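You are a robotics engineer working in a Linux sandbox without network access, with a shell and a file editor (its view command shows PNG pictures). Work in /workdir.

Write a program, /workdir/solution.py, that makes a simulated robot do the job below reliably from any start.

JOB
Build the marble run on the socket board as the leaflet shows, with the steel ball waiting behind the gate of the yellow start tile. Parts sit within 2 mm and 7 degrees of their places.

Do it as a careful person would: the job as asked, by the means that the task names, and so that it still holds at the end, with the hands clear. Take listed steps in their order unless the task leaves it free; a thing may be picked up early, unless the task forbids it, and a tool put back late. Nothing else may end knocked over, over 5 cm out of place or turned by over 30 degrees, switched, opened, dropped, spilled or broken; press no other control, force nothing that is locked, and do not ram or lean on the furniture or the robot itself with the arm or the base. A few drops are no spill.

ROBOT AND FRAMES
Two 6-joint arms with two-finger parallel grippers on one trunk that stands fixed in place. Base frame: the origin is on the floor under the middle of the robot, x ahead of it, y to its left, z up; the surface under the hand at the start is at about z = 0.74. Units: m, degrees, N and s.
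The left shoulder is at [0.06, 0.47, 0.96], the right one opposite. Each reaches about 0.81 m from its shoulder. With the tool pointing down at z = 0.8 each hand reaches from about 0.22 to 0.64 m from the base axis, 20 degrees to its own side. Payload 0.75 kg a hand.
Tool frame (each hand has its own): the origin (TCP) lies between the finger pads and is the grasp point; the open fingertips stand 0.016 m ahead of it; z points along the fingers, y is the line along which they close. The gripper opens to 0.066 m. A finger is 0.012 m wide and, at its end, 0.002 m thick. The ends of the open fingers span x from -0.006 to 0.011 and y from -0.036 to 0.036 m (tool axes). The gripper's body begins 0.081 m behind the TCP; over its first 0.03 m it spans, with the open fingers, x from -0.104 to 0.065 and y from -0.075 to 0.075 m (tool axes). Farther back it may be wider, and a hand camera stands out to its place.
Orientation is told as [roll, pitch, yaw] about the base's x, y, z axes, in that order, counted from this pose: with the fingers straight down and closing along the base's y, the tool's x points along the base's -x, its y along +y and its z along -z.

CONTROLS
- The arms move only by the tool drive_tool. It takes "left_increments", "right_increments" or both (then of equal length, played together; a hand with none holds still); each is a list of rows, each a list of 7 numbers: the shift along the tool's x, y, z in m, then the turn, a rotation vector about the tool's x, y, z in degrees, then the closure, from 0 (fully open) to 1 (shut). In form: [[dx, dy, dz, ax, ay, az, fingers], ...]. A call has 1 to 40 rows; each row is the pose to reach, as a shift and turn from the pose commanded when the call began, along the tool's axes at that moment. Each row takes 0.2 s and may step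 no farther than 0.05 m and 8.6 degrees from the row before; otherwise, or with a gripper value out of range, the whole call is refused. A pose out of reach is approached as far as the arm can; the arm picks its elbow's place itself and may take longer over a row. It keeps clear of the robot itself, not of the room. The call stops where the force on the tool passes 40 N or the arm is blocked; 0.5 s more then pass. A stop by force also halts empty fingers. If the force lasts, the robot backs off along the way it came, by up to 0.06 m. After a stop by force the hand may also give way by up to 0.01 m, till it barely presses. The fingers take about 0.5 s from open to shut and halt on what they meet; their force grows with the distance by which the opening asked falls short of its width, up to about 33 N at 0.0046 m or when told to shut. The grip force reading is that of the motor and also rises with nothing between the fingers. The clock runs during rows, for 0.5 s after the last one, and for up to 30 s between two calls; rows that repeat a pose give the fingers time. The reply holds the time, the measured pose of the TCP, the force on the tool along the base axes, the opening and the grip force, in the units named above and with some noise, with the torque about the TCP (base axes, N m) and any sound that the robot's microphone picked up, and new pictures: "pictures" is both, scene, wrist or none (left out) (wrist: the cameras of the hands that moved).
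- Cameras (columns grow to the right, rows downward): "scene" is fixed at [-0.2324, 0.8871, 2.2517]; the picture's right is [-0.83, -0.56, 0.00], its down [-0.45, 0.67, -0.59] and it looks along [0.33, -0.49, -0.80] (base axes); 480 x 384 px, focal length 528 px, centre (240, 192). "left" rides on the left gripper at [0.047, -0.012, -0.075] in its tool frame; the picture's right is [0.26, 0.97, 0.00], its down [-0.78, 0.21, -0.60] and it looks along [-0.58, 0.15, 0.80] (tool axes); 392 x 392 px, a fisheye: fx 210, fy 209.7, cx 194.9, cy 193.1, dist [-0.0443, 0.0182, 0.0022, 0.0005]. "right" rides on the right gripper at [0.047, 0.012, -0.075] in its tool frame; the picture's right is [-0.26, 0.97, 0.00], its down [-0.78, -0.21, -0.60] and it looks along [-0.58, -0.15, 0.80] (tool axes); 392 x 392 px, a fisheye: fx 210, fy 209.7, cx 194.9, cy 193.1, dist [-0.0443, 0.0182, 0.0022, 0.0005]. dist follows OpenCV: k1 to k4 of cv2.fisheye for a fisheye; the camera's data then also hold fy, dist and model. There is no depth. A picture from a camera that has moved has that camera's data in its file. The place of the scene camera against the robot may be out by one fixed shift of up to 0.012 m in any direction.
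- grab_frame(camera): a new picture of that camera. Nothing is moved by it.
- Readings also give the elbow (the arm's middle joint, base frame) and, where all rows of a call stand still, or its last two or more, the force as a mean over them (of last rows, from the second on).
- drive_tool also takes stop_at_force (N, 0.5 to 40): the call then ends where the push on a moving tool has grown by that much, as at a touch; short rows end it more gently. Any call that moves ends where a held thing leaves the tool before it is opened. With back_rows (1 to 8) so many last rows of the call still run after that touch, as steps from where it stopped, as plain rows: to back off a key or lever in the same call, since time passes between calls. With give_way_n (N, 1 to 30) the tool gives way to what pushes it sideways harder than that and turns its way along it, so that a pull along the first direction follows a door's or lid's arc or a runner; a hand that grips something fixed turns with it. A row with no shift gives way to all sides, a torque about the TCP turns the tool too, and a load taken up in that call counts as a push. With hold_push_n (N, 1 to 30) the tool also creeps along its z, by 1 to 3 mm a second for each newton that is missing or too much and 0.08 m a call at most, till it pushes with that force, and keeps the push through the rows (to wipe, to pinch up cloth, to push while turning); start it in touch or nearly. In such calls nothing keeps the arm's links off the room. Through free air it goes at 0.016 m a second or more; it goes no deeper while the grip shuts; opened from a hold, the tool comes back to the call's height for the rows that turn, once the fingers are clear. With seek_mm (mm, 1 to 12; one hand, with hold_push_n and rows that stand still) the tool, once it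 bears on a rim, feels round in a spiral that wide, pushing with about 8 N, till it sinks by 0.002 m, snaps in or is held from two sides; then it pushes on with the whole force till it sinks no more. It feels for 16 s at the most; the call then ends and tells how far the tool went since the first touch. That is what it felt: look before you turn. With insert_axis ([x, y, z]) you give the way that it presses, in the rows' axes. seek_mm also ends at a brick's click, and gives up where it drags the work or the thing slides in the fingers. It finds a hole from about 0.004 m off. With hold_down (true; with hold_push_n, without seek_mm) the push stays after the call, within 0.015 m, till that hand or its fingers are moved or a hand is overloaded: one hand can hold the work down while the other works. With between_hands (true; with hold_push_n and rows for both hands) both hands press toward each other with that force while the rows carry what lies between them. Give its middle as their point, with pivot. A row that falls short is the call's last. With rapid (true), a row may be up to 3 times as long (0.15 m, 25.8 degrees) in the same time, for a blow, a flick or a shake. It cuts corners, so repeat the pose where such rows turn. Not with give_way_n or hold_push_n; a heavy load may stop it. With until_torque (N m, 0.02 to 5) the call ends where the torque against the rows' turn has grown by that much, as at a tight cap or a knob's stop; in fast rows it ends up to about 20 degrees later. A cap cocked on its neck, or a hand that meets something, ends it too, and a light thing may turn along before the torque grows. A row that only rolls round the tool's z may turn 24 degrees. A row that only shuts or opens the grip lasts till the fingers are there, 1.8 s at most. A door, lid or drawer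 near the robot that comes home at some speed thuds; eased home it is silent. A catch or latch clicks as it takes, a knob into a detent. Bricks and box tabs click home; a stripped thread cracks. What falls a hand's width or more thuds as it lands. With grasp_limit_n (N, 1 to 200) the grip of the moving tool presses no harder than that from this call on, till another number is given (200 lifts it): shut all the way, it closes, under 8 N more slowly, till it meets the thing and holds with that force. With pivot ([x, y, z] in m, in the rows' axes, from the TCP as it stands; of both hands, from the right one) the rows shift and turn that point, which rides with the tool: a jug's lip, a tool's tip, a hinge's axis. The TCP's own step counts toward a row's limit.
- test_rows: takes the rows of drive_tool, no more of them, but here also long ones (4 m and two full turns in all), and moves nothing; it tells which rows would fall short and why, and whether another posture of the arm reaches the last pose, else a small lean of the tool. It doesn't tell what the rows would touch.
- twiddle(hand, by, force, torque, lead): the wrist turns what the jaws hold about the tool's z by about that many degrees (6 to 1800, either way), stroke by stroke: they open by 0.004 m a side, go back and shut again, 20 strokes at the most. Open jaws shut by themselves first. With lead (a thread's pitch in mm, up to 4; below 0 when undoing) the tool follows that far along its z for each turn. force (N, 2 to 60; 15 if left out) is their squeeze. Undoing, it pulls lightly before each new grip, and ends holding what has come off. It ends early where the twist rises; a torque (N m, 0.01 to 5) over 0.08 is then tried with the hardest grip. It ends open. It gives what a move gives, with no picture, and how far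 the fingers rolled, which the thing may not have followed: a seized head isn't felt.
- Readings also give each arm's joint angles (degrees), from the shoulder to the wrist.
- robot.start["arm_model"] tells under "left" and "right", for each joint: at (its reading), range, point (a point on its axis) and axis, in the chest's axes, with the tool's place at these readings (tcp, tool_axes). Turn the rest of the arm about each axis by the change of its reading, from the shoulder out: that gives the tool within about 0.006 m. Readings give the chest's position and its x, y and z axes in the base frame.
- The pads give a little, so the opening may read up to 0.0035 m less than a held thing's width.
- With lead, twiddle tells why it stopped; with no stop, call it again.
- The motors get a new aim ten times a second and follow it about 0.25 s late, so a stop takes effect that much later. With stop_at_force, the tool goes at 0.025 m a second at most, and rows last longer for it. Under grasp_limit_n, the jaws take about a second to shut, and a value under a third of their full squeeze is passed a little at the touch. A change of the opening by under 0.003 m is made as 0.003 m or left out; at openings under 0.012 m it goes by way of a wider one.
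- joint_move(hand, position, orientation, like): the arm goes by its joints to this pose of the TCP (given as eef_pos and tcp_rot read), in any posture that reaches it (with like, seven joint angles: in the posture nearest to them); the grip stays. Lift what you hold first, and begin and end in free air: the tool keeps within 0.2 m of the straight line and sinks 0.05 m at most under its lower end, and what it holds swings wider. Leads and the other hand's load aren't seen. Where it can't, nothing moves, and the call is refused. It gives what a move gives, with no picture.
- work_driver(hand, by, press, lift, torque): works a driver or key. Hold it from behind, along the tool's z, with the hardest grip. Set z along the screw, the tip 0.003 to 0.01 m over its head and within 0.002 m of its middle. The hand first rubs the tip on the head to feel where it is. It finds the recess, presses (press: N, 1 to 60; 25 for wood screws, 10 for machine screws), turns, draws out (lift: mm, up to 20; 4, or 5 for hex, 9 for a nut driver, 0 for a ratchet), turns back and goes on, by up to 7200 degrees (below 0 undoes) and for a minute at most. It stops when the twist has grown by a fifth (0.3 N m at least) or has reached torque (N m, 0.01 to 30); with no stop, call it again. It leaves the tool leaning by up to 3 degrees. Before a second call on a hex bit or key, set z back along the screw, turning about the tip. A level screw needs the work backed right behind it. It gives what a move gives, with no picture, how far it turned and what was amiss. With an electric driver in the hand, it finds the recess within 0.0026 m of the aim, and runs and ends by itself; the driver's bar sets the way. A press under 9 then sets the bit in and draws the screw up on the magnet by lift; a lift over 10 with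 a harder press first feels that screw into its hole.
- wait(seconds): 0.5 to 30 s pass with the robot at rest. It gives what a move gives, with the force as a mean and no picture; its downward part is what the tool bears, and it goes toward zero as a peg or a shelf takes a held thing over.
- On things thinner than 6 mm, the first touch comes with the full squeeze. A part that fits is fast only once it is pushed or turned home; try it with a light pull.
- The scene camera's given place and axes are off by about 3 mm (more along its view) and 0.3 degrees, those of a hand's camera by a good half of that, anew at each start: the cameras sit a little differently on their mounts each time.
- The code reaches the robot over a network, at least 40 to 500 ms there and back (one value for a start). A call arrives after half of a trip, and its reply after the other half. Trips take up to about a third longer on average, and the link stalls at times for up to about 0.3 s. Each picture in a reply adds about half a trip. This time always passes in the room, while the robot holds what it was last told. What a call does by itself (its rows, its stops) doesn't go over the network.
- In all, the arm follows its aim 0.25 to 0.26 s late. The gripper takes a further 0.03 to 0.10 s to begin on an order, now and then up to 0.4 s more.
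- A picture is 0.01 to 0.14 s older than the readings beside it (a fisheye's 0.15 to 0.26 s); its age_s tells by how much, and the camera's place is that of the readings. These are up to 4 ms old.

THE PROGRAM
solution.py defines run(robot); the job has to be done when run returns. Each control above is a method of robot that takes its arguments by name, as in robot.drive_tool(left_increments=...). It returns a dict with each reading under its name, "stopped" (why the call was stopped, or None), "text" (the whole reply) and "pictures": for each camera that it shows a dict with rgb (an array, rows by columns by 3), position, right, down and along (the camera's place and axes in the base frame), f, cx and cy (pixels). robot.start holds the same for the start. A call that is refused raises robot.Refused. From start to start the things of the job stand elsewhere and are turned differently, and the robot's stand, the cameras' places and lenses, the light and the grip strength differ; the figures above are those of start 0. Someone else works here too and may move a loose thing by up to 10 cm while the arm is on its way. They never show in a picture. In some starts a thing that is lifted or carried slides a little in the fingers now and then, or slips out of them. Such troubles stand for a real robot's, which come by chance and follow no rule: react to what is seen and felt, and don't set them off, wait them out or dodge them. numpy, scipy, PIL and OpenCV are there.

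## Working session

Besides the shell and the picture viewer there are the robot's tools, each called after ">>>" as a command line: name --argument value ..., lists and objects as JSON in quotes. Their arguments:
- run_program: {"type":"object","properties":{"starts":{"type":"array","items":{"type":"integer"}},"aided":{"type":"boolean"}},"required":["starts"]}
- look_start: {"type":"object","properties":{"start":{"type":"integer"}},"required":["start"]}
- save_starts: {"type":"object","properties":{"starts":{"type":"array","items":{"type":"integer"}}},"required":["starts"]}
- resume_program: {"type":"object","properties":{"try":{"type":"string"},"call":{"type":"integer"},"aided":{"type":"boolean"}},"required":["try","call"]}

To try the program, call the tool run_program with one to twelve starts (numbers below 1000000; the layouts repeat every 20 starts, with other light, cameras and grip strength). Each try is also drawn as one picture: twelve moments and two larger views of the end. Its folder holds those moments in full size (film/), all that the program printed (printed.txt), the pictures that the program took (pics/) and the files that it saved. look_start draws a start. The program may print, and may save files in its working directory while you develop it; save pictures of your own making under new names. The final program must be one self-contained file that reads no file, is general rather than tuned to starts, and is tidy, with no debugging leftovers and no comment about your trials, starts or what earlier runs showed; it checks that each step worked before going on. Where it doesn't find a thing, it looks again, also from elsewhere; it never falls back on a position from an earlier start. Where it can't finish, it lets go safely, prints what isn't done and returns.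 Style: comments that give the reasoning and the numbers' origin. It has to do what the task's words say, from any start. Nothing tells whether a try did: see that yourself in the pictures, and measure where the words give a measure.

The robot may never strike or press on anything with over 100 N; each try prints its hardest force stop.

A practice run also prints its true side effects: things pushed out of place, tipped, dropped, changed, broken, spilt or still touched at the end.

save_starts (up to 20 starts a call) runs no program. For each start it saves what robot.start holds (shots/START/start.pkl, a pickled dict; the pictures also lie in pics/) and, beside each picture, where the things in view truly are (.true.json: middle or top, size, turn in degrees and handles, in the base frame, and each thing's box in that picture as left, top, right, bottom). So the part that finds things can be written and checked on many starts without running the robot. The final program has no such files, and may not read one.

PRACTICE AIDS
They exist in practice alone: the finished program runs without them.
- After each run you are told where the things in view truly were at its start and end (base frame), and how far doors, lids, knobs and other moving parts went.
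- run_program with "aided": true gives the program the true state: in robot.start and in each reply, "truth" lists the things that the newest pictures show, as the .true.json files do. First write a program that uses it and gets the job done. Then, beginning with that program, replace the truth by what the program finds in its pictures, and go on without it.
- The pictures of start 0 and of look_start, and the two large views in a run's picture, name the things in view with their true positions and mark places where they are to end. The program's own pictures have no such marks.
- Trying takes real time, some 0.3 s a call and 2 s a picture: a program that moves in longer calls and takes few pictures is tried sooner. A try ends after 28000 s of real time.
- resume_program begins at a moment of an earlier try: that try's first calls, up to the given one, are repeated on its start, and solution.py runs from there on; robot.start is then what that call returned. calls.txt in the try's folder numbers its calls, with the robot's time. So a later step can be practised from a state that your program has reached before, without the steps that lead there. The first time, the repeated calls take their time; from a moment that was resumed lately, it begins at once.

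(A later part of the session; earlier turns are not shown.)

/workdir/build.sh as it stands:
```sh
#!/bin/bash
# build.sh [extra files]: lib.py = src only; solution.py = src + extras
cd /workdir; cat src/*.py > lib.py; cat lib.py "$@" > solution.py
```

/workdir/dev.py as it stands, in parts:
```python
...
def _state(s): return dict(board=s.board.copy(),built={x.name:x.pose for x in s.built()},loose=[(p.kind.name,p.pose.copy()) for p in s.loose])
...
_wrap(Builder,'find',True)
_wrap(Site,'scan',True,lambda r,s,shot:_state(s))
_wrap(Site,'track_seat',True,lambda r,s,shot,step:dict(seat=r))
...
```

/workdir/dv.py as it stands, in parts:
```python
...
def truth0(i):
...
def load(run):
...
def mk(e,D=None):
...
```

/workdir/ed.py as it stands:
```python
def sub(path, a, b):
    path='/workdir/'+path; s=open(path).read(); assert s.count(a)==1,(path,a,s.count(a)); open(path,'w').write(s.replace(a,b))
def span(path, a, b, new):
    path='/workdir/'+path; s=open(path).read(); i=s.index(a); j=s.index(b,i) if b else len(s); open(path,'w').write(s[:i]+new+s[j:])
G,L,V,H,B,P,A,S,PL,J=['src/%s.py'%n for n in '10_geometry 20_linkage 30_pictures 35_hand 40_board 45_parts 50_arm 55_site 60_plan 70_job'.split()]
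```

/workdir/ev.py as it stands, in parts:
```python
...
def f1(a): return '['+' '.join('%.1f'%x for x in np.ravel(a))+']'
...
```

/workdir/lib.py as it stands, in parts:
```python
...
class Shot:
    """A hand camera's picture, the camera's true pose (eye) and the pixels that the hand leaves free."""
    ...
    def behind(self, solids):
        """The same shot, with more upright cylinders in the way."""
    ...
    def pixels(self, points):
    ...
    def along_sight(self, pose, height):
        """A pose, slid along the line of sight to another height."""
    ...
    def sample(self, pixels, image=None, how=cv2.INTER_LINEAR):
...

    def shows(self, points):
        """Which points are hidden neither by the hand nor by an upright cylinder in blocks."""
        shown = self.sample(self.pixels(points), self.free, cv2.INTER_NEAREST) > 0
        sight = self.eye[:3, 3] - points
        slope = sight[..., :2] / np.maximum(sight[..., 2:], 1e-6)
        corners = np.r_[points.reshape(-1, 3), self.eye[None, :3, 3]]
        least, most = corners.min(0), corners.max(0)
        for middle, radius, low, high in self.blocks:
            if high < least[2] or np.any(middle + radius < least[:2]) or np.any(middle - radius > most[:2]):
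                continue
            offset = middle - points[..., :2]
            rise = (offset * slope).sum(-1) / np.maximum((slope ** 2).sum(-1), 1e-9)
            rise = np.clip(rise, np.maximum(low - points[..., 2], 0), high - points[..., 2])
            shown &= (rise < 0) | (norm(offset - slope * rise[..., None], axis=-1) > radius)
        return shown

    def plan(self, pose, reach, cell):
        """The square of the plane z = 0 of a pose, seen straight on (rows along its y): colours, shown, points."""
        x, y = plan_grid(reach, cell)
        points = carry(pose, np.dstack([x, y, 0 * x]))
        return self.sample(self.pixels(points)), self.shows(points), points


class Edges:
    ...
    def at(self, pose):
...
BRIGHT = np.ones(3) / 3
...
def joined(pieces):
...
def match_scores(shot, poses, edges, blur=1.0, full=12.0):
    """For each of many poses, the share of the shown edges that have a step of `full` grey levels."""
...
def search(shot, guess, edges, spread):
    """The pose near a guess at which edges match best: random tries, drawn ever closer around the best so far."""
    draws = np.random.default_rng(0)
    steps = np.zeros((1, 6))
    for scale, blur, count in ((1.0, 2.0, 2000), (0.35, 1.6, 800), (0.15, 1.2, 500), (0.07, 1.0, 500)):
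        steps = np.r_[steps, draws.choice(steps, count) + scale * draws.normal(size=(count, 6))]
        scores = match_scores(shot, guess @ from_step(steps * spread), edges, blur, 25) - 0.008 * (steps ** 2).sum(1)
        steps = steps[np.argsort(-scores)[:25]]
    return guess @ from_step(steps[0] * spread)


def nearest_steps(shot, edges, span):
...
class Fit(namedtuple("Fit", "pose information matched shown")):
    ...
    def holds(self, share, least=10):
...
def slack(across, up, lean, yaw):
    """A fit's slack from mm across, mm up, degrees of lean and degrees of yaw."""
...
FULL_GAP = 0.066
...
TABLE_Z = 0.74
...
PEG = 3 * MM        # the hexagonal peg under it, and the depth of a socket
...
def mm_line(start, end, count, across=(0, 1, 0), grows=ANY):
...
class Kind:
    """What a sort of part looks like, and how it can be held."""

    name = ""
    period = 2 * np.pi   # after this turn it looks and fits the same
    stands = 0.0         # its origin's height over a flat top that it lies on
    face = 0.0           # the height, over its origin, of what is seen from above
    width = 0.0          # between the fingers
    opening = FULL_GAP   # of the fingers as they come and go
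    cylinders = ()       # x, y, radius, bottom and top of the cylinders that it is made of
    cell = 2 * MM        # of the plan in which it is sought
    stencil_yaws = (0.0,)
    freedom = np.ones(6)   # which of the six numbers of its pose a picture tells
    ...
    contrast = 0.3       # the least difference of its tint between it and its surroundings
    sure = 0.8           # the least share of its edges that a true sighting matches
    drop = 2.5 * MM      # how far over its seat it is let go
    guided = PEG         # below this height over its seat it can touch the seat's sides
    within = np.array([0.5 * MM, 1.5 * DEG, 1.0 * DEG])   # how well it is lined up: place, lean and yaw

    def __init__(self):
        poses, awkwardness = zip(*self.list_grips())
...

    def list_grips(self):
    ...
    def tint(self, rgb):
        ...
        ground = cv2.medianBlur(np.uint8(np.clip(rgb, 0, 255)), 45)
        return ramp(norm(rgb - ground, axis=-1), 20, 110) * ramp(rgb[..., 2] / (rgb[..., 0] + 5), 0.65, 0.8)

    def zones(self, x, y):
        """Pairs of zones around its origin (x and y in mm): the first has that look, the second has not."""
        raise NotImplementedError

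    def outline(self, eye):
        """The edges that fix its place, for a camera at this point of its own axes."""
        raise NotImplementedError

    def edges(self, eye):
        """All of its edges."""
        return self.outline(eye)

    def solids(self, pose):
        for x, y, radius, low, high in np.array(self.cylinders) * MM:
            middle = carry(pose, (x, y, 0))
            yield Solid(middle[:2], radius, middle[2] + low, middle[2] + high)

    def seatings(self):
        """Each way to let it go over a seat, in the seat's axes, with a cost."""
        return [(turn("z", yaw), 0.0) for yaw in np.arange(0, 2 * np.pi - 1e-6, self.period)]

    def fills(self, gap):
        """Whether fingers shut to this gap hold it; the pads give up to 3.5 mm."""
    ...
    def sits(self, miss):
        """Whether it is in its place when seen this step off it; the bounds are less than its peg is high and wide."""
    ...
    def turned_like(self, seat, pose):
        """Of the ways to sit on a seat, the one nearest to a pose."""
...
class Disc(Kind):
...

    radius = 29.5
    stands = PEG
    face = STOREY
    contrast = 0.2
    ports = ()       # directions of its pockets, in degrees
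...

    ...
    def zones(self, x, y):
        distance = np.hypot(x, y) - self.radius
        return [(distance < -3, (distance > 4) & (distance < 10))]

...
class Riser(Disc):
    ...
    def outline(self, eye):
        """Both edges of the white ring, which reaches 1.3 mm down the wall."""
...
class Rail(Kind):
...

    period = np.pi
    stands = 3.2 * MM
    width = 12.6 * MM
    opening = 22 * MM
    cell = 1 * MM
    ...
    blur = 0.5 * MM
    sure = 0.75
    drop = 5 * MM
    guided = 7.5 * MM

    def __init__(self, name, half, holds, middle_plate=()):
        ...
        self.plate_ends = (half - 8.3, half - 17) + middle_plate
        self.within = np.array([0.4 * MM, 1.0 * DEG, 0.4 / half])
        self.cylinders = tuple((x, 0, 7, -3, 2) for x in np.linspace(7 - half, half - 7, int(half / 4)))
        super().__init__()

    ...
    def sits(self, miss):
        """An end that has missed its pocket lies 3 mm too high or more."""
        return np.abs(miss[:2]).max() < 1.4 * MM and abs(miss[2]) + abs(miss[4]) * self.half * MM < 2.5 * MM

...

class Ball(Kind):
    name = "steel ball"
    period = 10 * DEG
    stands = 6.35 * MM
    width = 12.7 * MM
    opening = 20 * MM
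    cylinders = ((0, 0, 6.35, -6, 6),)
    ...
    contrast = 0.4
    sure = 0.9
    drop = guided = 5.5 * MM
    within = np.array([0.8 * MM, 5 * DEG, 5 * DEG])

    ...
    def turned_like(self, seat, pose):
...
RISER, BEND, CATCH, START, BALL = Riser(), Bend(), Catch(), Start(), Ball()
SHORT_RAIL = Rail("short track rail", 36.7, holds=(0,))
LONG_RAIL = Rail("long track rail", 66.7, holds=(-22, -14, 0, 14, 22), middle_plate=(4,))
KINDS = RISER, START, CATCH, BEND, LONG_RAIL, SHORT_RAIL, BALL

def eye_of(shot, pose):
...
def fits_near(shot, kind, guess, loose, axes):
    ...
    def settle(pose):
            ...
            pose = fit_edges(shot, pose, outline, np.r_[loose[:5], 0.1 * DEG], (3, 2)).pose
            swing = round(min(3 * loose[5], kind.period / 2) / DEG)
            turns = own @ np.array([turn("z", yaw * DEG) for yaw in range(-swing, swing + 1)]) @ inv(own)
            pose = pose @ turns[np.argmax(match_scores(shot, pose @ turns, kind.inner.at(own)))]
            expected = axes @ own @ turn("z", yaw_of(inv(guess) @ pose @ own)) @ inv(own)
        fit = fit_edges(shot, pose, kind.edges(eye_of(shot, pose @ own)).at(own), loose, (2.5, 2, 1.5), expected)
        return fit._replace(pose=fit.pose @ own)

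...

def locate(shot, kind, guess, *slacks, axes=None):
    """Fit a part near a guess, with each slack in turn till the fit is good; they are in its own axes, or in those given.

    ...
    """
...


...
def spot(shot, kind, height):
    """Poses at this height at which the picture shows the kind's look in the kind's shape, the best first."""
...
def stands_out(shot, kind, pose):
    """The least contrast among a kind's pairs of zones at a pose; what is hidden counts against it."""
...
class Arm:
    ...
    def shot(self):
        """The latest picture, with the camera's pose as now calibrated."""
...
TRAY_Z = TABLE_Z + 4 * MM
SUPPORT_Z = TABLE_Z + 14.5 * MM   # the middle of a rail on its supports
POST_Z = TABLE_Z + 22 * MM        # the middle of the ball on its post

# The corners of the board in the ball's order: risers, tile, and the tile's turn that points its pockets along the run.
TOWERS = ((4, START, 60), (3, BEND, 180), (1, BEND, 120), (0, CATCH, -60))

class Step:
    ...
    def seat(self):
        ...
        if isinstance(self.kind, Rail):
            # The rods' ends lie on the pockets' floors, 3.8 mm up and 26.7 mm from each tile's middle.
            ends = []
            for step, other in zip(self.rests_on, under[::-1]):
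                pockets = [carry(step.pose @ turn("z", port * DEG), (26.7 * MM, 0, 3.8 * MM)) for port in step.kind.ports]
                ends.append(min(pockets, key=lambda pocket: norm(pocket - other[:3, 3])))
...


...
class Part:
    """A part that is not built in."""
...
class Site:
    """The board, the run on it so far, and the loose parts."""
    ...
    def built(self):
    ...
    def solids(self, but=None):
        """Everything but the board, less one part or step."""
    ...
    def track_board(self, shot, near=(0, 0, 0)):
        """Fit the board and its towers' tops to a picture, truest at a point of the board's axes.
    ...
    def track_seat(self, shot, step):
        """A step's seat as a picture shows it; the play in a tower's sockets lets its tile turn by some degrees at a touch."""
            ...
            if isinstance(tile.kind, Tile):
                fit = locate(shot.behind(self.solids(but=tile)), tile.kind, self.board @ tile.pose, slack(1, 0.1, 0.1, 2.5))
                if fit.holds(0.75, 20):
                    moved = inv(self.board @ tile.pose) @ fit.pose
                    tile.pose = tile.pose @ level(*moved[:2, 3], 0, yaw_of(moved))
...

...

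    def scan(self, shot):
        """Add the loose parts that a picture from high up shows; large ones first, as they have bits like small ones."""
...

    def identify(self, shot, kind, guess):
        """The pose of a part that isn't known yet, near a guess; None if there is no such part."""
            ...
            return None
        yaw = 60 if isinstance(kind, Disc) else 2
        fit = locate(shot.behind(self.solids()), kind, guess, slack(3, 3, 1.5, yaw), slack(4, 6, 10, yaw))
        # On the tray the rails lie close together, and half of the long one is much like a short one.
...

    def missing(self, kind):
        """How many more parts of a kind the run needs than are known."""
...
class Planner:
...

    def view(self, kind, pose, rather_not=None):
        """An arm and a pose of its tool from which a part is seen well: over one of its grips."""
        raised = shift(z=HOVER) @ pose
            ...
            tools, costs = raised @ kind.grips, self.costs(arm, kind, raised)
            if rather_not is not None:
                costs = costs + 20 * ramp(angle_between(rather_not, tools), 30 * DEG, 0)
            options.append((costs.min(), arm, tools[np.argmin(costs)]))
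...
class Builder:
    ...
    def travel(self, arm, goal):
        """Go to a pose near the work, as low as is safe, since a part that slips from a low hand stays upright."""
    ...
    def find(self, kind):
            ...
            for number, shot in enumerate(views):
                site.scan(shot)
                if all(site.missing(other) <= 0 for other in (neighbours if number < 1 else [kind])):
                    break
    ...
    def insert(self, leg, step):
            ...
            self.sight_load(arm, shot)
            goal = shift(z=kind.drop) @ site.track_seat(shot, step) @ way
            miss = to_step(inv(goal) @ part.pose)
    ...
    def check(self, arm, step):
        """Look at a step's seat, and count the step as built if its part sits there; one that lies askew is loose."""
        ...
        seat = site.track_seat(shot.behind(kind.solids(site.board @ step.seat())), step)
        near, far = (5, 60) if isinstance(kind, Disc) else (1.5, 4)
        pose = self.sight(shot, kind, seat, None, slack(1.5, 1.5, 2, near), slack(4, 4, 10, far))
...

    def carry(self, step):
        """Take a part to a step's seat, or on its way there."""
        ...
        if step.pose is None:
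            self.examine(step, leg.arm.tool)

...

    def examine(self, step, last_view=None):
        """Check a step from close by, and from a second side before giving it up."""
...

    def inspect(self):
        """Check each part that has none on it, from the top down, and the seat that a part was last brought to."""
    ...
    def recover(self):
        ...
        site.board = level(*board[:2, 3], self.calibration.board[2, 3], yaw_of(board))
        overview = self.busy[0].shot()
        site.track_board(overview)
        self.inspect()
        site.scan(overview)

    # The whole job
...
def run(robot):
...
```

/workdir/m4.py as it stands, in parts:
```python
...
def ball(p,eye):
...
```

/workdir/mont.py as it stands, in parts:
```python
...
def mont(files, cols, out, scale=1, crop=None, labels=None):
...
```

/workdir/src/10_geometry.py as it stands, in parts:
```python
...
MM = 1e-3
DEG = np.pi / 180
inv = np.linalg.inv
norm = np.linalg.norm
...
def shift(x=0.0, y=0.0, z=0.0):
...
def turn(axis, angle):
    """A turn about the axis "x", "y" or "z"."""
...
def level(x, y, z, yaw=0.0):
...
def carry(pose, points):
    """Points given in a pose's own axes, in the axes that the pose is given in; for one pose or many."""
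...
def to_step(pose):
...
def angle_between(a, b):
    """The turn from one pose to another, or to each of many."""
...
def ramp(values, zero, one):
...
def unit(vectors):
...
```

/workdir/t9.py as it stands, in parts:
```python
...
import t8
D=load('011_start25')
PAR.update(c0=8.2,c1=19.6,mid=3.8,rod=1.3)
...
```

```bash
cd /workdir && cat > e1.py <<'E'
from ed import *
span(P,'''    def outline(self, eye):
        """The plates' ends, and the rods' tips''','''class Ball''','''    def outline(self, eye):
        """The plates' ends, the cheeks' bright tops and the rods' tips; few points on the rods' sides, which mirror the room."""
        pieces = [mm_line((s * x, -2.3, -1.8), (s * x, 2.3, -1.8), 4, (1, 0, 0)) for s in (-1, 1) for x in self.plate_ends]
        for s, side in itertools.product((-1, 1), repeat=2):
            pieces.append(mm_line((side * self.half, 5 * s - 0.4, 0), (side * self.half, 5 * s + 0.4, 0), 2, (1, 0, 0)))
            y = 7.45 * s + 0.8 * side
            pieces += [mm_line((end * (self.half - 9.2), y, 2.7), (end * (self.half - 18.6), y, 2.7), 4, (0, side, 0), -BRIGHT)
                       for end in (-1, 1)]
            # A rod's outline lies to each side of its axis, across the line of sight; cheeks hide some of the outer one.
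            across = unit(np.array([0, eye[2], 5 * s * MM - eye[1]]))
            point, length = np.array([0, 5 * s, 0]) + 1.3 * side * across, np.array([self.half - 1, 0, 0])
            rod = mm_line(point - length, point + length, int(self.half / 6), across)
            from_end = self.half - np.abs(rod.points[:, 0]) / MM
            pieces.append(rod[(side != s) | (from_end < 7) | (from_end > 21)])
        return joined(pieces)


''')
sub(P,'''    drop = 5 * MM
    guided = 7.5 * MM
''','''    drop = 4 * MM
    guided = 6.7 * MM
''')
sub(P,'''        self.within = np.array([0.4 * MM, 1.0 * DEG, 0.4 / half])
''','''        self.within = np.array([0.4 * MM, 1.5 * DEG, 0.4 / half])
        self.play = np.array([1.5 * MM, 1 * MM, 1.5 * MM, 2 * DEG, 1.5 / half, 1 * DEG])
''')
sub(P,'''middle_plate=(4,)''','''middle_plate=(3.8,)''')
span(P,'''        """An end that has missed its pocket''','''    def zones(self, x, y):
        """Each half''','''        """It has about 1.2 mm of play along the pockets; an end that has missed its pocket lies 4 mm too high or more."""
        beside, above = np.abs(miss[1:3]) + np.abs(miss[[5, 4]]) * self.half * MM
        return abs(miss[0]) < 2 * MM and beside < 1.6 * MM and above < 2.3 * MM

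''')
sub(P,'''# how well it is lined up: place, lean and yaw
''','''# how well it is lined up: place, lean and yaw
    play = slack(1.5, 1.5, 2, 5)                          # how far from its seat it may be seen when it sits there
''')
sub(P,'''            swing = round(min(3 * loose[5], kind.period / 2) / DEG)
            turns = own @ np.array([turn("z", yaw * DEG) for yaw in range(-swing, swing + 1)]) @ inv(own)
            pose = pose @ turns[np.argmax(match_scores(shot, pose @ turns, kind.inner.at(own)))]
''','''            swing = round(min(3 * loose[5], kind.period / 2) / DEG)
            yaws = np.arange(-swing, swing + 1) * DEG
            turns = own @ np.array([turn("z", yaw) for yaw in yaws]) @ inv(own)
            pose = pose @ turns[np.argmax(match_scores(shot, pose @ turns, kind.inner.at(own)) - 0.01 * (yaws / loose[5]) ** 2)]
''')
sub(S,'''3.8 mm up and 26.7''','''4.6 mm up and 26.7''')
sub(S,'''(26.7 * MM, 0, 3.8 * MM)''','''(26.7 * MM, 0, 4.6 * MM)''')
sub(S,'''                fit = locate(shot.behind(self.solids(but=tile)), tile.kind, self.board @ tile.pose, slack(1, 0.1, 0.1, 2.5))
                if fit.holds(0.75, 20):''','''                fit = locate(shot.behind(self.solids(but=tile)), tile.kind, self.board @ tile.pose,
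                             slack(0.15, 0.1, 0.1, 0.3), slack(1, 0.1, 0.1, 2.5))
                if fit.holds(0.85, 40):''')
sub(J,'''            goal = shift(z=kind.drop) @ site.track_seat(shot, step) @ way''','''            goal = shift(z=kind.drop) @ site.track_seat(shot.behind(kind.solids(part.pose)), step) @ way''')
span(J,'''        near, far = (5, 60)''','''    def carry(self, step)''','''        fit = locate(shot.behind(site.solids()), kind, seat, kind.play, slack(4, 4, 10, 60 if isinstance(kind, Disc) else 4))
        seat = kind.turned_like(seat, fit.pose)
        miss = to_step(inv(seat) @ fit.pose)
        # At an empty seat about 40 % of the edges match by chance, and more where the fit is free to roam.
        if fit.holds(0.6) and kind.sits(miss):
            step.pose = inv(site.board) @ seat @ level(miss[0], miss[1], 0, miss[5])
        elif not fit.holds(0.75) or miss[2] < -6 * MM and isinstance(kind, Disc):   # that is the riser under it
            return None
        return fit.pose

''')
span(J,'''    def examine(self''','''    def inspect(self)''','''    def examine(self, step, views=()):
        """Check a step from close by, and from up to three sides before giving it up."""
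        views, askew = list(views), None
        while len(views) < 3:
            arm, view = self.planner.view(step.kind, self.site.board @ step.seat(), views)
            views.append(view)
            arm.closure = 1 - step.kind.opening / FULL_GAP
            self.travel(arm, view)
            pose = self.check(arm, step)
            if step.pose is not None:
                return
            askew = askew if pose is None else pose
        if askew is not None:
            print(f"{step.name}: it lies askew")
            self.site.loose.append(Part(step.kind, askew))

''')
sub(J,'self.examine(step, leg.arm.tool)','self.examine(step, [leg.arm.tool])')
sub(PL,'def view(self, kind, pose, rather_not=None):','def view(self, kind, pose, tried=()):')
sub(PL,'''is seen well: over one of its grips."""''','''is seen well: over one of its grips, and unlike those tried."""''')
sub(PL,'''            if rather_not is not None:
                costs = costs + 20 * ramp(angle_between(rather_not, tools), 30 * DEG, 0)''','''            for view in tried:
                costs = costs + 20 * ramp(angle_between(view, tools), 30 * DEG, 0)''')
E
python3 e1.py && ./build.sh && cat t1.py
```

```text
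from ev import *
import time
ims=[]
for r,ks in (('010_start26',(80,114,125,126,137,138,139,140,147,148)),('010_start25',(65,88,89,100,102,103,109,110)),('010_start20',(68,83,84,85,105,106,107,108,109,115))):
    D=load(r)
    for k in ks:
        s=mk(D['shots'][k]); it=[]; t0=time.time(); out=[]
        for kind in (LONG_RAIL,SHORT_RAIL):
            for a,P in itertools.islice(spot(s,kind,0.753),4):
                f=locate(s,kind,P,slack(2,5,2,2)); n=len(kind.edges(eye_of(s,P)).points)
                so=stands_out(s,kind,f.pose); out.append('%s%.2f %d%% %.2f z%.0f'%(kind.name[0],a,100*f.matched/n,so,f.pose[2,3]*1e3-740))
                p=carry(f.pose,kind.edges(eye_of(s,f.pose)).points); it.append((p,(255,0,0) )) if f.matched>.7*n and so>.12 else 0
        print(r[-2:],k,'%.1fs'%(time.time()-t0),' | '.join(out)); ims.append(draw(s,it,1)[:280])
mont(ims,5,'v/a.png')
```

```bash
cd /workdir && cat > t10.py <<'E'
from ev import *
import time
def scan_test(r):
    D=load(r); T=truth0(int(r.split('start')[1])); state=None; res=[]
    T=[(t['name'],np.array(t['middle'])) for t in T if 'middle' in t]
    for k,e in enumerate(D['shots']):
        if e['tag'][1] not in('survey','find'): continue
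        prev=[x for x in D['ev'] if 'board' in x and x['shot']<=k]
        if not prev: continue
        S=Site(prev[-1]['board'])
        for x in S.steps:
            if x.name in prev[-1].get('built',{}): x.pose=prev[-1]['built'][x.name]
        t0=time.time(); S.scan(mk(e)); out=[]
        for p in S.loose:
            d=min([norm((m-p.pose[:3,3])[:2]) for n,m in T if n==p.kind.name]+[9]) if p.kind is not BALL else 0
            out.append(p.kind.name.split()[0][0]+('' if d<0.012 else '?%s'%f1(p.pose[:3,3]*100))+('%s'%f1(p.pose[:3,3]*100) if p.kind is BALL else ''))
        print(r,k,e['side'][0],'built',len(S.built()),'%.1fs'%(time.time()-t0),' '.join(out))
for r in sys.argv[1:]: scan_test(r)
E
(python3 t10.py 010_start25 010_start20 > v/o1.txt 2>&1 &) ; python3 t10.py 010_start26 009_start45 009_start20; sleep 20; cat v/o1.txt
```

```text
Still running in the background as job /tmp/bash_jobs.1000/beded84ce3d7 (pid 4152).
```

```bash
cd /workdir && cat /tmp/bash_jobs.1000/beded84ce3d7/stdout; cat v/o1.txt; ps aux | grep t10 | head; nproc; echo $OMP_NUM_THREADS
```

```text
agent     4184  0.0  0.0   4320  2704 ?        S    23:03   0:00 grep t10
2
```

```bash
cd /workdir && kill 4156 4157; sleep 1; export OMP_NUM_THREADS=1 OPENBLAS_NUM_THREADS=1; cat > p1.py <<'E'
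from ev import *
import cProfile,pstats
D=load('010_start25'); k=65
prev=[x for x in D['ev'] if 'board' in x and x['shot']<=k]; S=Site(prev[-1]['board'])
for x in S.steps:
    if x.name in prev[-1].get('built',{}): x.pose=prev[-1]['built'][x.name]
cProfile.run('S.scan(mk(D["shots"][k]))','v/prof'); print([(p.kind.name,f1(p.pose[:3,3]*1e3)) for p in S.loose])
pstats.Stats('v/prof').sort_stats('cumtime').print_stats(16)
E
timeout 200 python3 p1.py | cut -c1-400
```

```text
[('yellow start tile', '[290.2 -386.1 749.8]'), ('white bend tile', '[386.8 -388.8 751.8]'), ('white bend tile', '[386.4 -282.1 751.6]'), ('long track rail', '[507.7 -347.1 744.7]'), ('short track rail', '[451.3 -389.8 755.8]'), ('steel ball', '[487.7 -391.0 762.0]')]
Sat Dec 26 23:04:23 2026    v/prof

         986134 function calls (986124 primitive calls) in 17.523 seconds

   Ordered by: cumulative time
   List reduced from 256 to 16 due to restriction <16>

   ncalls  tottime  percall  cumtime  percall filename:lineno(function)
        1    0.000    0.000   17.523   17.523 {built-in method builtins.exec}
        1    0.000    0.000   17.523   17.523 <string>:1(<module>)
        1    0.004    0.004   17.519   17.519 /workdir/lib.py:1335(scan)
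       55    0.004    0.000   15.985    0.291 /workdir/lib.py:1346(identify)
       30    0.001    0.000   15.833    0.528 /workdir/lib.py:965(locate)
      123    0.001    0.000   15.825    0.129 /workdir/lib.py:943(fits_near)
      234    0.125    0.001   14.992    0.064 /workdir/lib.py:349(match_scores)
       51    0.090    0.002   14.961    0.293 /workdir/lib.py:361(search)
      753    3.266    0.004   12.778    0.017 /workdir/lib.py:266(shows)
    47984    8.127    0.000    8.127    0.000 {method 'reduce' of 'numpy.ufunc' objects}
    12045    0.008    0.000    4.237    0.000 {method 'sum' of 'numpy.ndarray' objects}
     6260    2.542    0.000    2.849    0.000 /workdir/lib.py:249(pixels)
       61    0.020    0.000    1.528    0.025 /workdir/lib.py:997(spot)
       94    0.825    0.009    0.825    0.009 {filter2D}
```

```bash
cd /workdir && cat > e1.py <<'E'
from ed import *
span(V,'''    def shows(self, points):''','''    def plan(self''','''    def shows(self, points):
        """Which points are hidden neither by the hand nor by an upright cylinder in blocks."""
        shown = self.sample(self.pixels(points), self.free, cv2.INTER_NEAREST) > 0
        x, y, z = np.moveaxis(points, -1, 0)
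        eye_x, eye_y, eye_z = self.eye[:3, 3]
        slope_x, slope_y = (eye_x - x) / np.maximum(eye_z - z, 1e-6), (eye_y - y) / np.maximum(eye_z - z, 1e-6)
        steep = 1 / np.maximum(slope_x ** 2 + slope_y ** 2, 1e-9)
        for (middle_x, middle_y), radius, low, high in self.blocks:
            # Up the line of sight to where it passes nearest to the cylinder's axis.
            rise = ((middle_x - x) * slope_x + (middle_y - y) * slope_y) * steep
            rise = np.minimum(np.maximum(rise, np.maximum(low - z, 0)), high - z)
            shown &= (rise < 0) | (np.hypot(x + slope_x * rise - middle_x, y + slope_y * rise - middle_y) > radius)
        return shown

''')
sub(V,'''    draws = np.random.default_rng(0)
    steps = np.zeros((1, 6))
''','''    draws = np.random.default_rng(0)
    steps = np.zeros((1, 6))
    # To save time, what other things hide is worked out for the guess alone.
    edges = edges[shot.shows(carry(guess, edges.points))]
    if len(edges.points) < 6:
        return guess
    shot = copy.copy(shot)
    shot.blocks = []
''')
E
python3 e1.py && ./build.sh && export OMP_NUM_THREADS=1 OPENBLAS_NUM_THREADS=1 && timeout 200 python3 p1.py | cut -c1-300 | head -18
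cat > t11.py <<'E'
from ev import *
ims=[]
for r,ks in (('010_start26',(80,114,125,137)),('010_start25',(65,88,100,109)),('010_start20',(68,83,105,115)),('011_start25',(0,1,26,27))):
    D=load(r); T=truth0(int(r.split('start')[1]))
    for k in ks:
        s=mk(D['shots'][k]); out=[]; row=[]
        for P in itertools.islice(spot(s,BALL,POST_Z),4):
            f=locate(s,BALL,P,slack(3,3,1.5,2)); so=stands_out(s,BALL,f.pose)
            im=plan(s,f.pose,0.014,0.25e-3,0); cv2.putText(im,'%d/%d %.2f'%(f.matched,f.shown,so),(1,12),0,0.45,(255,0,0),1); row.append(im)
        ims+=row+[np.zeros((113,113,3),np.uint8)]*(4-len(row))
mont(ims,12,'v/a.png')
E
python3 t11.py && echo ok
```

```text
[('yellow start tile', '[290.2 -386.1 749.8]'), ('white bend tile', '[386.8 -388.8 751.8]'), ('white bend tile', '[386.4 -282.1 751.6]'), ('long track rail', '[507.7 -347.1 744.7]'), ('short track rail', '[451.3 -389.8 755.8]'), ('steel ball', '[487.7 -391.0 762.0]')]
Sat Dec 26 23:04:55 2026    v/prof

         820380 function calls (820370 primitive calls) in 6.685 seconds

   Ordered by: cumulative time
   List reduced from 256 to 16 due to restriction <16>

   ncalls  tottime  percall  cumtime  percall filename:lineno(function)
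        1    0.000    0.000    6.685    6.685 {built-in method builtins.exec}
        1    0.000    0.000    6.685    6.685 <string>:1(<module>)
        1    0.005    0.005    6.680    6.680 /workdir/lib.py:1339(scan)
       55    0.004    0.000    5.084    0.092 /workdir/lib.py:1350(identify)
       30    0.001    0.000    4.948    0.165 /workdir/lib.py:969(locate)
      123    0.001    0.000    4.940    0.040 /workdir/lib.py:947(fits_near)
      234    0.078    0.000    3.995    0.017 /workdir/lib.py:347(match_scores)
       51    0.079    0.002    3.909    0.077 /workdir/lib.py:359(search)
     6311    2.350    0.000    2.635    0.000 /workdir/lib.py:249(pixels)
ok
```

View /workdir/v/a.png

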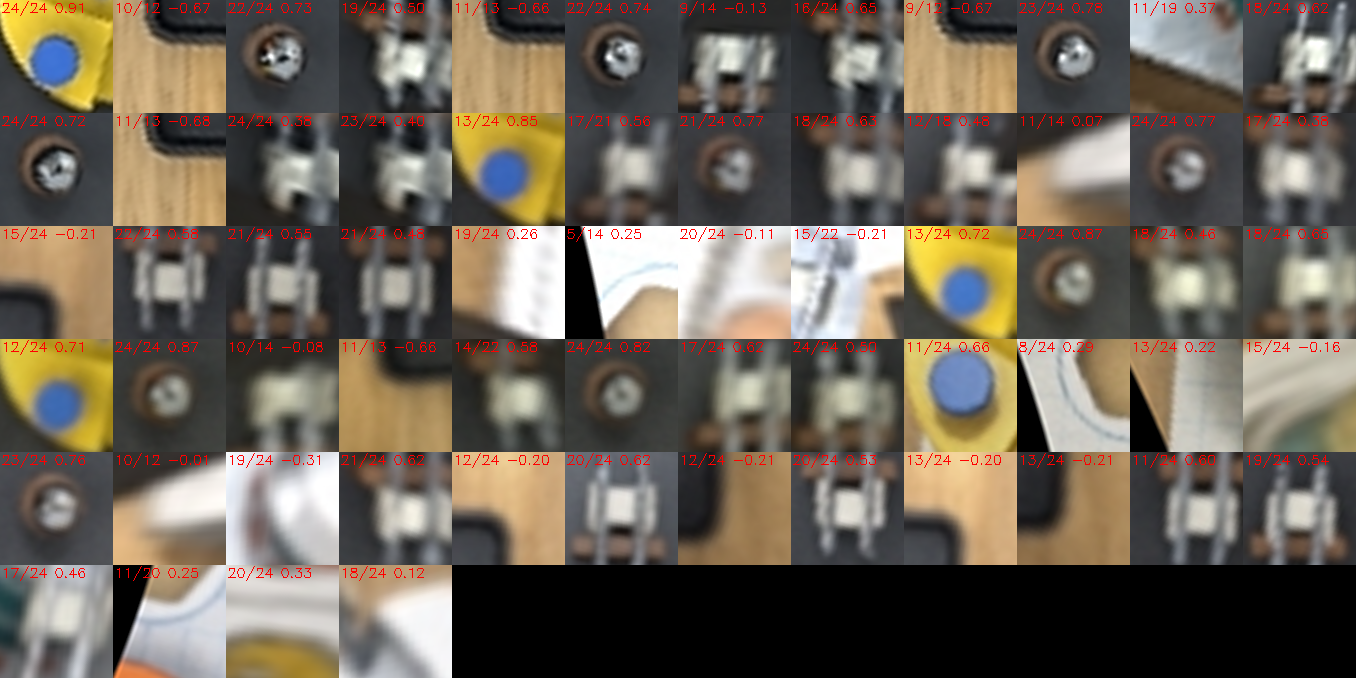

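```bash
cd /workdir && cat > e1.py <<'E'
from ed import *
sub(P,'''        distance = np.hypot(x, y)
        return [(distance < 4.6, (distance > 7) & (distance < 11))]''','''        """Its surroundings on each side by themselves, since a rail's plate has rods on two sides only."""
        distance, side = np.hypot(x, y), np.arctan2(y, x) // (60 * DEG) % 6
        return [(distance < 4.6, (distance > 7) & (distance < 11) & (side == k)) for k in range(6)]''')
sub(P,'''        return ramp(norm(rgb - ground, axis=-1), 20, 110) * ramp(rgb[..., 2] / (rgb[..., 0] + 5), 0.65, 0.8)''',
'''        blueness = rgb[..., 2] / (rgb[..., 0] + 5)
        return ramp(norm(rgb - ground, axis=-1), 20, 110) * ramp(blueness, 0.65, 0.8) * ramp(blueness, 1.7, 1.4)''')
E
python3 e1.py && ./build.sh && export OMP_NUM_THREADS=1 OPENBLAS_NUM_THREADS=1 && cat > t11.py <<'E'
from ev import *
for r,ks in (('010_start26',(80,114,125,126,137,138)),('010_start25',(65,88,89,100,109)),('010_start20',(68,83,85,105,115)),('011_start25',(0,1,26,27))):
    D=load(r); T=[(t['name'],np.array(t['middle'])) for t in truth0(int(r.split('start')[1])) if 'middle' in t]
    for k in ks:
        s=mk(D['shots'][k]); out=[]
        for kind,h in((LONG_RAIL,0.7525),(SHORT_RAIL,0.7525),(BALL,POST_Z)):
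          for P in itertools.islice(spot(s,kind,h),4):
            f=locate(s,kind,P,slack(3,3,1.5,2)); so=stands_out(s,kind,f.pose); n=len(kind.edges(eye_of(s,P)).points)
            tr=[m for nm,m in T if nm==kind.name] if kind is not BALL else [np.mean([m for nm,m in T if nm.endswith('tile')],0)]
            true=min([norm((m-f.pose[:3,3])[:2]) for m in tr]+[9])<0.014
            if true or (so>0.1 and f.matched>0.55*n): out.append('%s%d%%/%d%% %.2f z%.0f'%(kind.name.split()[-1 if kind is BALL else 0][0].upper() if true else '!'+kind.name.split()[-1 if kind is BALL else 0][0],100*f.matched/max(f.shown,1),100*f.matched/n,so,f.pose[2,3]*1e3-740))
        print(r[-2:],k,' | '.join(out))
E
timeout 500 python3 t11.py
```

```text
26 80 !l85%/85% 0.59 z15 | !b91%/91% 0.69 z22
26 114 !l87%/87% 0.72 z15 | !b91%/91% 0.71 z22 | !b66%/66% 0.18 z22
26 125 !b95%/95% 0.76 z22 | !b75%/75% 0.25 z22
26 126 !l91%/91% 0.61 z14 | !l73%/73% 0.24 z-0 | !s90%/90% 0.44 z14 | !s75%/75% 0.30 z10 | !b58%/58% 0.31 z22 | !b100%/100% 0.26 z22
26 137 !b100%/100% 0.68 z22
26 138 !l95%/95% 0.61 z14 | !s72%/72% 0.19 z11 | !b58%/58% 0.35 z22 | !b95%/95% 0.58 z22
25 65 !s85%/82% 0.23 z16 | !b87%/87% 0.73 z22 | !b75%/75% 0.16 z22 | !b83%/83% 0.25 z22
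25 88 !l84%/84% 0.50 z16 | !l59%/59% 0.22 z9 | !s78%/78% 0.56 z16 | !b100%/100% 0.70 z22 | !b70%/70% 0.11 z22
25 89 !l95%/95% 0.64 z16 | !l75%/75% 0.17 z9 | !s93%/93% 0.81 z15 | !s69%/69% 0.19 z6 | !s59%/59% 0.12 z6 | !b75%/75% 0.39 z22 | !b100%/100% 0.28 z22
25 100 !l66%/66% 0.12 z7 | !s96%/96% 0.71 z16 | !s85%/85% 0.26 z16 | !b91%/91% 0.35 z22 | !b87%/87% 0.27 z22 | !b87%/87% 0.20 z22
25 109 !b62%/62% 0.32 z22
20 68 !s81%/81% 0.68 z16 | !s82%/81% 0.54 z17 | !b100%/100% 0.82 z22 | !b75%/75% 0.10 z22 | !b75%/75% 0.18 z22 | !b83%/83% 0.23 z22
20 83 !l63%/59% 0.20 z8 | !s83%/78% 0.27 z17 | !s84%/84% 0.60 z15 | !b100%/100% 0.85 z22 | !b79%/79% 0.19 z22
20 85 !b58%/58% 0.26 z22
20 105 !l66%/66% 0.14 z8 | !s89%/89% 0.54 z17 | !b100%/100% 0.79 z22
20 115 
25 0 !l84%/84% 0.65 z16 | !s82%/82% 0.24 z16 | !b95%/95% 0.65 z22 | !b87%/87% 0.14 z22
25 1 !l98%/98% 0.53 z17 | !l63%/63% 0.53 z3 | !s94%/94% 0.70 z15 | !s72%/72% 0.26 z11 | !s89%/89% 0.27 z16 | !b83%/83% 0.45 z22 | !b83%/83% 0.21 z22
25 26 !s94%/94% 0.69 z15 | !s65%/65% 0.48 z2 | !b79%/79% 0.21 z22
25 27 !b70%/70% 0.41 z22
numpy/_core/fromnumeric.py:3860: RuntimeWarning: Mean of empty slice.
  return _methods._mean(a, axis=axis, dtype=dtype,
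numpy/_core/_methods.py:144: RuntimeWarning: invalid value encountered in scalar divide
  ret = ret.dtype.type(ret / rcount)
```

```bash
cd /workdir && head -c 700 shots/5/pics/000_scene.true.json; cat > e1.py <<'E'
from ed import *
sub(P,'''    sure = 0.8           #''','''    distinct = -1.0      # the same, for each of its pairs of zones by itself
    sure = 0.8           #''')
sub(P,'''    sure = 0.75
''','''    distinct = 0.2
    sure = 0.75
''')
sub(P,'''    sure = 0.9
''','''    distinct = 0.5
    sure = 0.85
''')
span(S,'''        yaw = 60 if isinstance(kind, Disc) else 2''','''    def missing''','''        shot, yaw = shot.behind(self.solids()), 60 if isinstance(kind, Disc) else 2
        whole = len(kind.edges(eye_of(shot, guess)).points)
        for loose in slack(3, 3, 1.5, yaw), slack(4, 6, 10, yaw):
            fit = locate(shot, kind, guess, loose)
            # On the tray, half of the long rail is much like a short one, and a rail's plate like the ball.
            distinct = guess is on_board or stands_out(Shot.alone(shot), kind, fit.pose) > kind.distinct
            if distinct and fit.holds(kind.sure, (kind.sure - 0.1) * whole):
                # Taken to lie too high, it costs a second look; too low, the hand would run into it.
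                return shot.along_sight(fit.pose, max(fit.pose[2, 3], guess[2, 3] - 2 * MM))
        return None

'''.replace('Shot.alone(shot)','shot').replace('''        shot, yaw = shot.behind(self.solids()), 60 if isinstance(kind, Disc) else 2
''','''        yaw = 60 if isinstance(kind, Disc) else 2
''').replace('locate(shot, kind','locate(shot.behind(self.solids()), kind'))
E
python3 e1.py && ./build.sh
```

```text
{"time_s": 0.0, "things": [{"name": "socket board", "centre": [0.442, 0.001, 0.748], "size": [0.371, 0.176, 0.016], "yaw": -101.0, "tilt": 0, "foot_top_z": [0.74, 0.756], "box": [146, 150, 258, 248]}, {"name": "teal riser", "centre": [0.302, 0.359, 0.75], "size": [0.045, 0.045, 0.013], "yaw": -83.0, "tilt": 0, "foot_top_z": [0.744, 0.757], "box": [158, 317, 180, 339]}, {"name": "teal riser", "centre": [0.302, 0.271, 0.75], "size": [0.045, 0.045, 0.013], "yaw": -101.0, "tilt": 0, "foot_top_z": [0.744, 0.757], "box": [180, 283, 200, 303]}, {"name": "teal riser", "centre": [0.374, 0.359, 0.75], "size": [0.045, 0.045, 0.013], "yaw": -70.0, "tilt": 0, "foot_top_z": [0.744, 0.757], "box": [131, 30
```

```bash
cd /workdir && export OMP_NUM_THREADS=1 OPENBLAS_NUM_THREADS=1 && cat > t10.py <<'E'
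from ev import *
import time
def scan_test(r,ks):
    D=load(r); T=[(t['name'],np.array(t['centre'])) for t in truth0(int(r.split('start')[1]))]
    ks=ks or [k for k,e in enumerate(D['shots']) if e['tag'][1] in('survey','find')][:3]
    for k in ks:
        e=D['shots'][k]; prev=[x for x in D['ev'] if 'board' in x and x['shot']<=k] or [x for x in D['ev'] if 'board' in x][:1]
        S=Site(prev[-1]['board'])
        for x in S.steps:
            if x.name in prev[-1].get('built',{}) and prev[-1]['shot']<=k: x.pose=prev[-1]['built'][x.name]
        t0=time.time(); S.scan(mk(e)); out=[]
        for p in S.loose:
            d=min([norm((m-p.pose[:3,3])[:2]) for n,m in T if n==p.kind.name]+[9])
            out.append(p.kind.name.split()[-1 if p.kind is BALL else 0][0]+('%.0f'%(d*1e3) if d<0.014 else '?%s'%f1(p.pose[:3,3]*100)))
        print(r,k,e['side'][0],'built',len(S.built()),'%.1fs'%(time.time()-t0),' '.join(out),flush=True)
for a in sys.argv[1:]: scan_test(a.split(':')[0],[int(k) for k in a.split(':')[1].split(',')] if ':' in a else None)
E
(timeout 400 python3 t10.py 010_start25 010_start20 009_start45 008_start6 > v/o1.txt 2>&1 &) ; timeout 400 python3 t10.py 010_start26 009_start20 008_start21 008_start42; sleep 5; cat v/o1.txt
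```

```text
010_start26 14 l built 0 6.2s t2 t2 t2 t2 t2
010_start26 15 l built 0 5.5s t2 t2 t2 t2
010_start26 16 l built 0 7.6s t1
010_start25 14 l built 0 13.8s t4 t4 t4 t4 t4
```

```bash
cd /workdir && sleep 30; cat v/o1.txt; ps aux | grep t10 | head -3; ls -la runs/009_start20 runs/010_start25 | head -30; free -m
```

```text
010_start25 14 l built 0 13.8s t4 t4 t4 t4 t4
010_start25 15 l built 0 11.1s t5 t5 t5 t5
010_start25 16 l built 0 7.1s t5 t4
010_start20 14 l built 0 12.4s t5 t4 t5 t5 t5
010_start20 15 l built 0 9.3s t5 t5 t5 t5 b?[55.9 12.7 76.1]
010_start20 16 l built 0 5.7s t5 t5
agent     4328  0.0  0.0   4320  2636 ?        S    23:07   0:00 grep t10
runs/009_start20:
total 14216
drwxr-xr-x  4 agent agent     4096 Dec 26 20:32 .
drwxr-xr-x 22 agent agent     4096 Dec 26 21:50 ..
-rw-r--r--  1 agent agent     5229 Jan  1  1970 calls.txt
drwxr-xr-x  2 agent agent     4096 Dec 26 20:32 film
-rw-r--r--  1 agent agent  1116741 Jan  1  1970 film.png
-rw-r--r--  1 agent agent 13362719 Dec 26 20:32 log.pkl
drwxr-xr-x  2 agent agent     4096 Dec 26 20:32 pics
-rw-r--r--  1 agent agent     2434 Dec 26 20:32 printed.txt
-rw-r--r--  1 agent agent    44649 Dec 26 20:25 solution.py

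runs/010_start25:
total 54216
drwxr-xr-x  4 agent agent     4096 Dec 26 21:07 .
drwxr-xr-x 22 agent agent     4096 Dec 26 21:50 ..
-rw-r--r--  1 agent agent    14607 Jan  1  1970 calls.txt
drwxr-xr-x  2 agent agent     4096 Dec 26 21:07 film
-rw-r--r--  1 agent agent  1357029 Jan  1  1970 film.png
-rw-r--r--  1 agent agent 54015609 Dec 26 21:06 log.pkl
drwxr-xr-x  2 agent agent    20480 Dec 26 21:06 pics
-rw-r--r--  1 agent agent      681 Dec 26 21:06 printed.txt
-rw-r--r--  1 agent agent    77972 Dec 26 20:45 solution.py
               total        used        free      shared  buff/cache   available
Mem:            3984         348        3370          13         488        3636
Swap:              0           0           0
```

```bash
cd /workdir && cat > e1.py <<'E'
from ed import *
span(S,'''    def scan(self, shot):''','''    def identify''','''    def scan(self, shot, kinds):
        """Add the loose parts of these kinds that a picture from high up shows."""
        for kind in kinds:
            if self.missing(kind) > 0:
                for guess in itertools.islice(spot(shot.behind(self.solids()), kind, TABLE_Z + kind.laid_out), 15):
                    pose = self.identify(shot, kind, guess) if self.missing(kind) > 0 else None
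                    if pose is not None:
                        self.loose.append(Part(kind, pose))

''')
span(S,'''SUPPORT_Z =''','''
# The corners''','')
sub(S,'''            distinct = guess is on_board or stands_out(shot, kind, fit.pose) > kind.distinct
''','''            distinct = stands_out(shot, kind, fit.pose) > kind.distinct - (0.2 if guess is on_board else 0)
''')
sub(P,'''    face = 0.0   ''','''    laid_out = 0.0       # its origin's height over the table as it is laid out
    face = 0.0   ''')
sub(P,'''    stands = PEG
''','''    stands = PEG
    laid_out = 7 * MM
''')
sub(P,'''    stands = 3.2 * MM
''','''    stands = 3.2 * MM
    laid_out = 14 * MM   # on two supports
''')
sub(P,'''    stands = 6.35 * MM
''','''    stands = 6.35 * MM
    laid_out = 22 * MM   # on a post
''')
sub(P,'''KINDS = RISER, START, CATCH, BEND, LONG_RAIL, SHORT_RAIL, BALL''','''KINDS = RISER, START, CATCH, BEND, LONG_RAIL, SHORT_RAIL, BALL   # large ones first, as they have bits like small ones''')
sub(J,'site.scan(shot)\n','site.scan(shot, neighbours)\n')
sub(J,'''        overview = self.busy[0].shot()
        site.track_board(overview)
        self.inspect()
        site.scan(overview)
''','''        site.track_board(self.busy[0].shot())
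        self.inspect()
''')
sub('dev.py','lambda r,s,shot:_state(s))','lambda r,s,shot,kinds:_state(s))')
sub('t10.py','S.scan(mk(e))','S.scan(mk(e),KINDS[1:] if e["side"]=="right" else KINDS[:1])')
E
python3 e1.py && ./build.sh && export OMP_NUM_THREADS=1 OPENBLAS_NUM_THREADS=1 && timeout 400 python3 t10.py 010_start26:80,114,125,126,138 010_start25:65,88,89,100 010_start20:68,83,84 011_start25:0,1; ./build.sh dev.py resume.py
```

```text
010_start26 80 r built 8 4.1s y3 w3 w3 l4 b?[41.4 -25.1 76.2]
010_start26 114 r built 12 3.8s l4 b?[41.4 -25.1 76.2]
010_start26 125 r built 12 3.8s b?[41.5 -25.1 76.2]
010_start26 126 r built 12 3.2s l3 s3
010_start26 138 r built 12 2.6s l3
010_start25 65 r built 8 7.1s y5 w6 w6 s6 b?[34.2 -33.4 76.2]
010_start25 88 r built 11 2.7s l6 s6 b?[34.2 -33.4 76.2]
010_start25 89 r built 11 2.1s l6 s6 s5
010_start25 100 r built 12 2.9s s6 s6
010_start20 68 r built 8 5.2s y3 w5 w4 s5 s4 b?[39.2 -30.5 76.2]
010_start20 83 r built 10 5.0s y3 s5 s4 b?[39.1 -30.5 76.2]
010_start20 84 r built 10 2.4s l4 s4 s3
011_start25 0 r built 12 3.1s l6 s6 b?[34.2 -33.4 76.2]
011_start25 1 r built 12 2.1s l5 s5 s5
```

>>> resume_program --try "010_start25" --call 353

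```text
start 25: the program ran to its end; ended at 780 s after 173 calls; force stops 0; side effects: none; picture: runs/012_start25/film.png
truly, at the start (base frame, m): socket board middle [0.442, 0.001, 0.748], turned -101.0 degrees; teal riser middle [0.302, 0.359, 0.75], turned -83.0 degrees; teal riser middle [0.302, 0.271, 0.75], turned -101.0 degrees; teal riser middle [0.374, 0.359, 0.75], turned -70.0 degrees; teal riser middle [0.374, 0.271, 0.75], turned -87.0 degrees; teal riser middle [0.446, 0.359, 0.75], turned -106.0 degrees; teal riser middle [0.446, 0.271, 0.75], turned -78.0 degrees; teal riser middle [0.518, 0.359, 0.75], turned -95.0 degrees; teal riser middle [0.518, 0.271, 0.75], turned -66.0 degrees; yellow start tile middle [0.295, -0.385, 0.754], turned -17.0 degrees; white bend tile middle [0.392, -0.28, 0.751], turned 73.0 degrees; white bend tile middle [0.393, -0.389, 0.751], turned 8.0 degrees; orange catch tile middle [0.298, -0.277, 0.751], turned -127.0 degrees; short track rail middle [0.46, -0.285, 0.754], turned -92.0 degrees; long track rail middle [0.504, -0.338, 0.754], turned -92.0 degrees; short track rail middle [0.457, -0.389, 0.754], turned -92.0 degrees
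truly, at the end (base frame, m): socket board middle [0.442, 0.001, 0.748], turned -101.0 degrees; teal riser middle [0.42, 0.159, 0.79], turned -161.0 degrees; teal riser middle [0.421, 0.159, 0.78], turned 139.0 degrees; teal riser middle [0.42, 0.159, 0.77], turned -161.0 degrees; teal riser middle [0.42, 0.159, 0.76], turned -161.0 degrees; teal riser middle [0.476, -0.097, 0.76], turned -162.0 degrees; teal riser middle [0.511, 0.08, 0.76], turned -161.0 degrees; yellow start tile middle [0.421, 0.158, 0.803], turned -41.0 degrees; white bend tile middle [0.476, -0.097, 0.77], turned 17.0 degrees; white bend tile middle [0.51, 0.079, 0.79], turned 79.0 degrees; orange catch tile middle [0.362, -0.136, 0.76], turned -161.0 degrees; short track rail middle [0.303, 0.027, 0.743], turned -150.0 degrees; long track rail middle [0.494, -0.009, 0.781], turned -100.0 degrees; short track rail middle [0.457, -0.389, 0.754], turned -92.0 degrees; steel ball middle [0.346, -0.333, 0.757], turned 88.0 degrees; tile tray middle [0.392, -0.335, 0.746], turned -92.0 degrees
truly, parts that move: blue release key slides from 0 (shut) to 5 (open) mm: -0 at the start, -0 to -0 on the way, -0 at the end
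Trouble: no arm can take the short track rail to its place
Trouble: no arm can take the short track rail to its place
Trouble: no arm can take the short track rail to its place
Trouble: no arm can take the short track rail to its place
Not done: the rail from tower 1 to 2; the rail from tower 3 to 4; the ball behind the gate
clock 780 calls 526 shots 60
```

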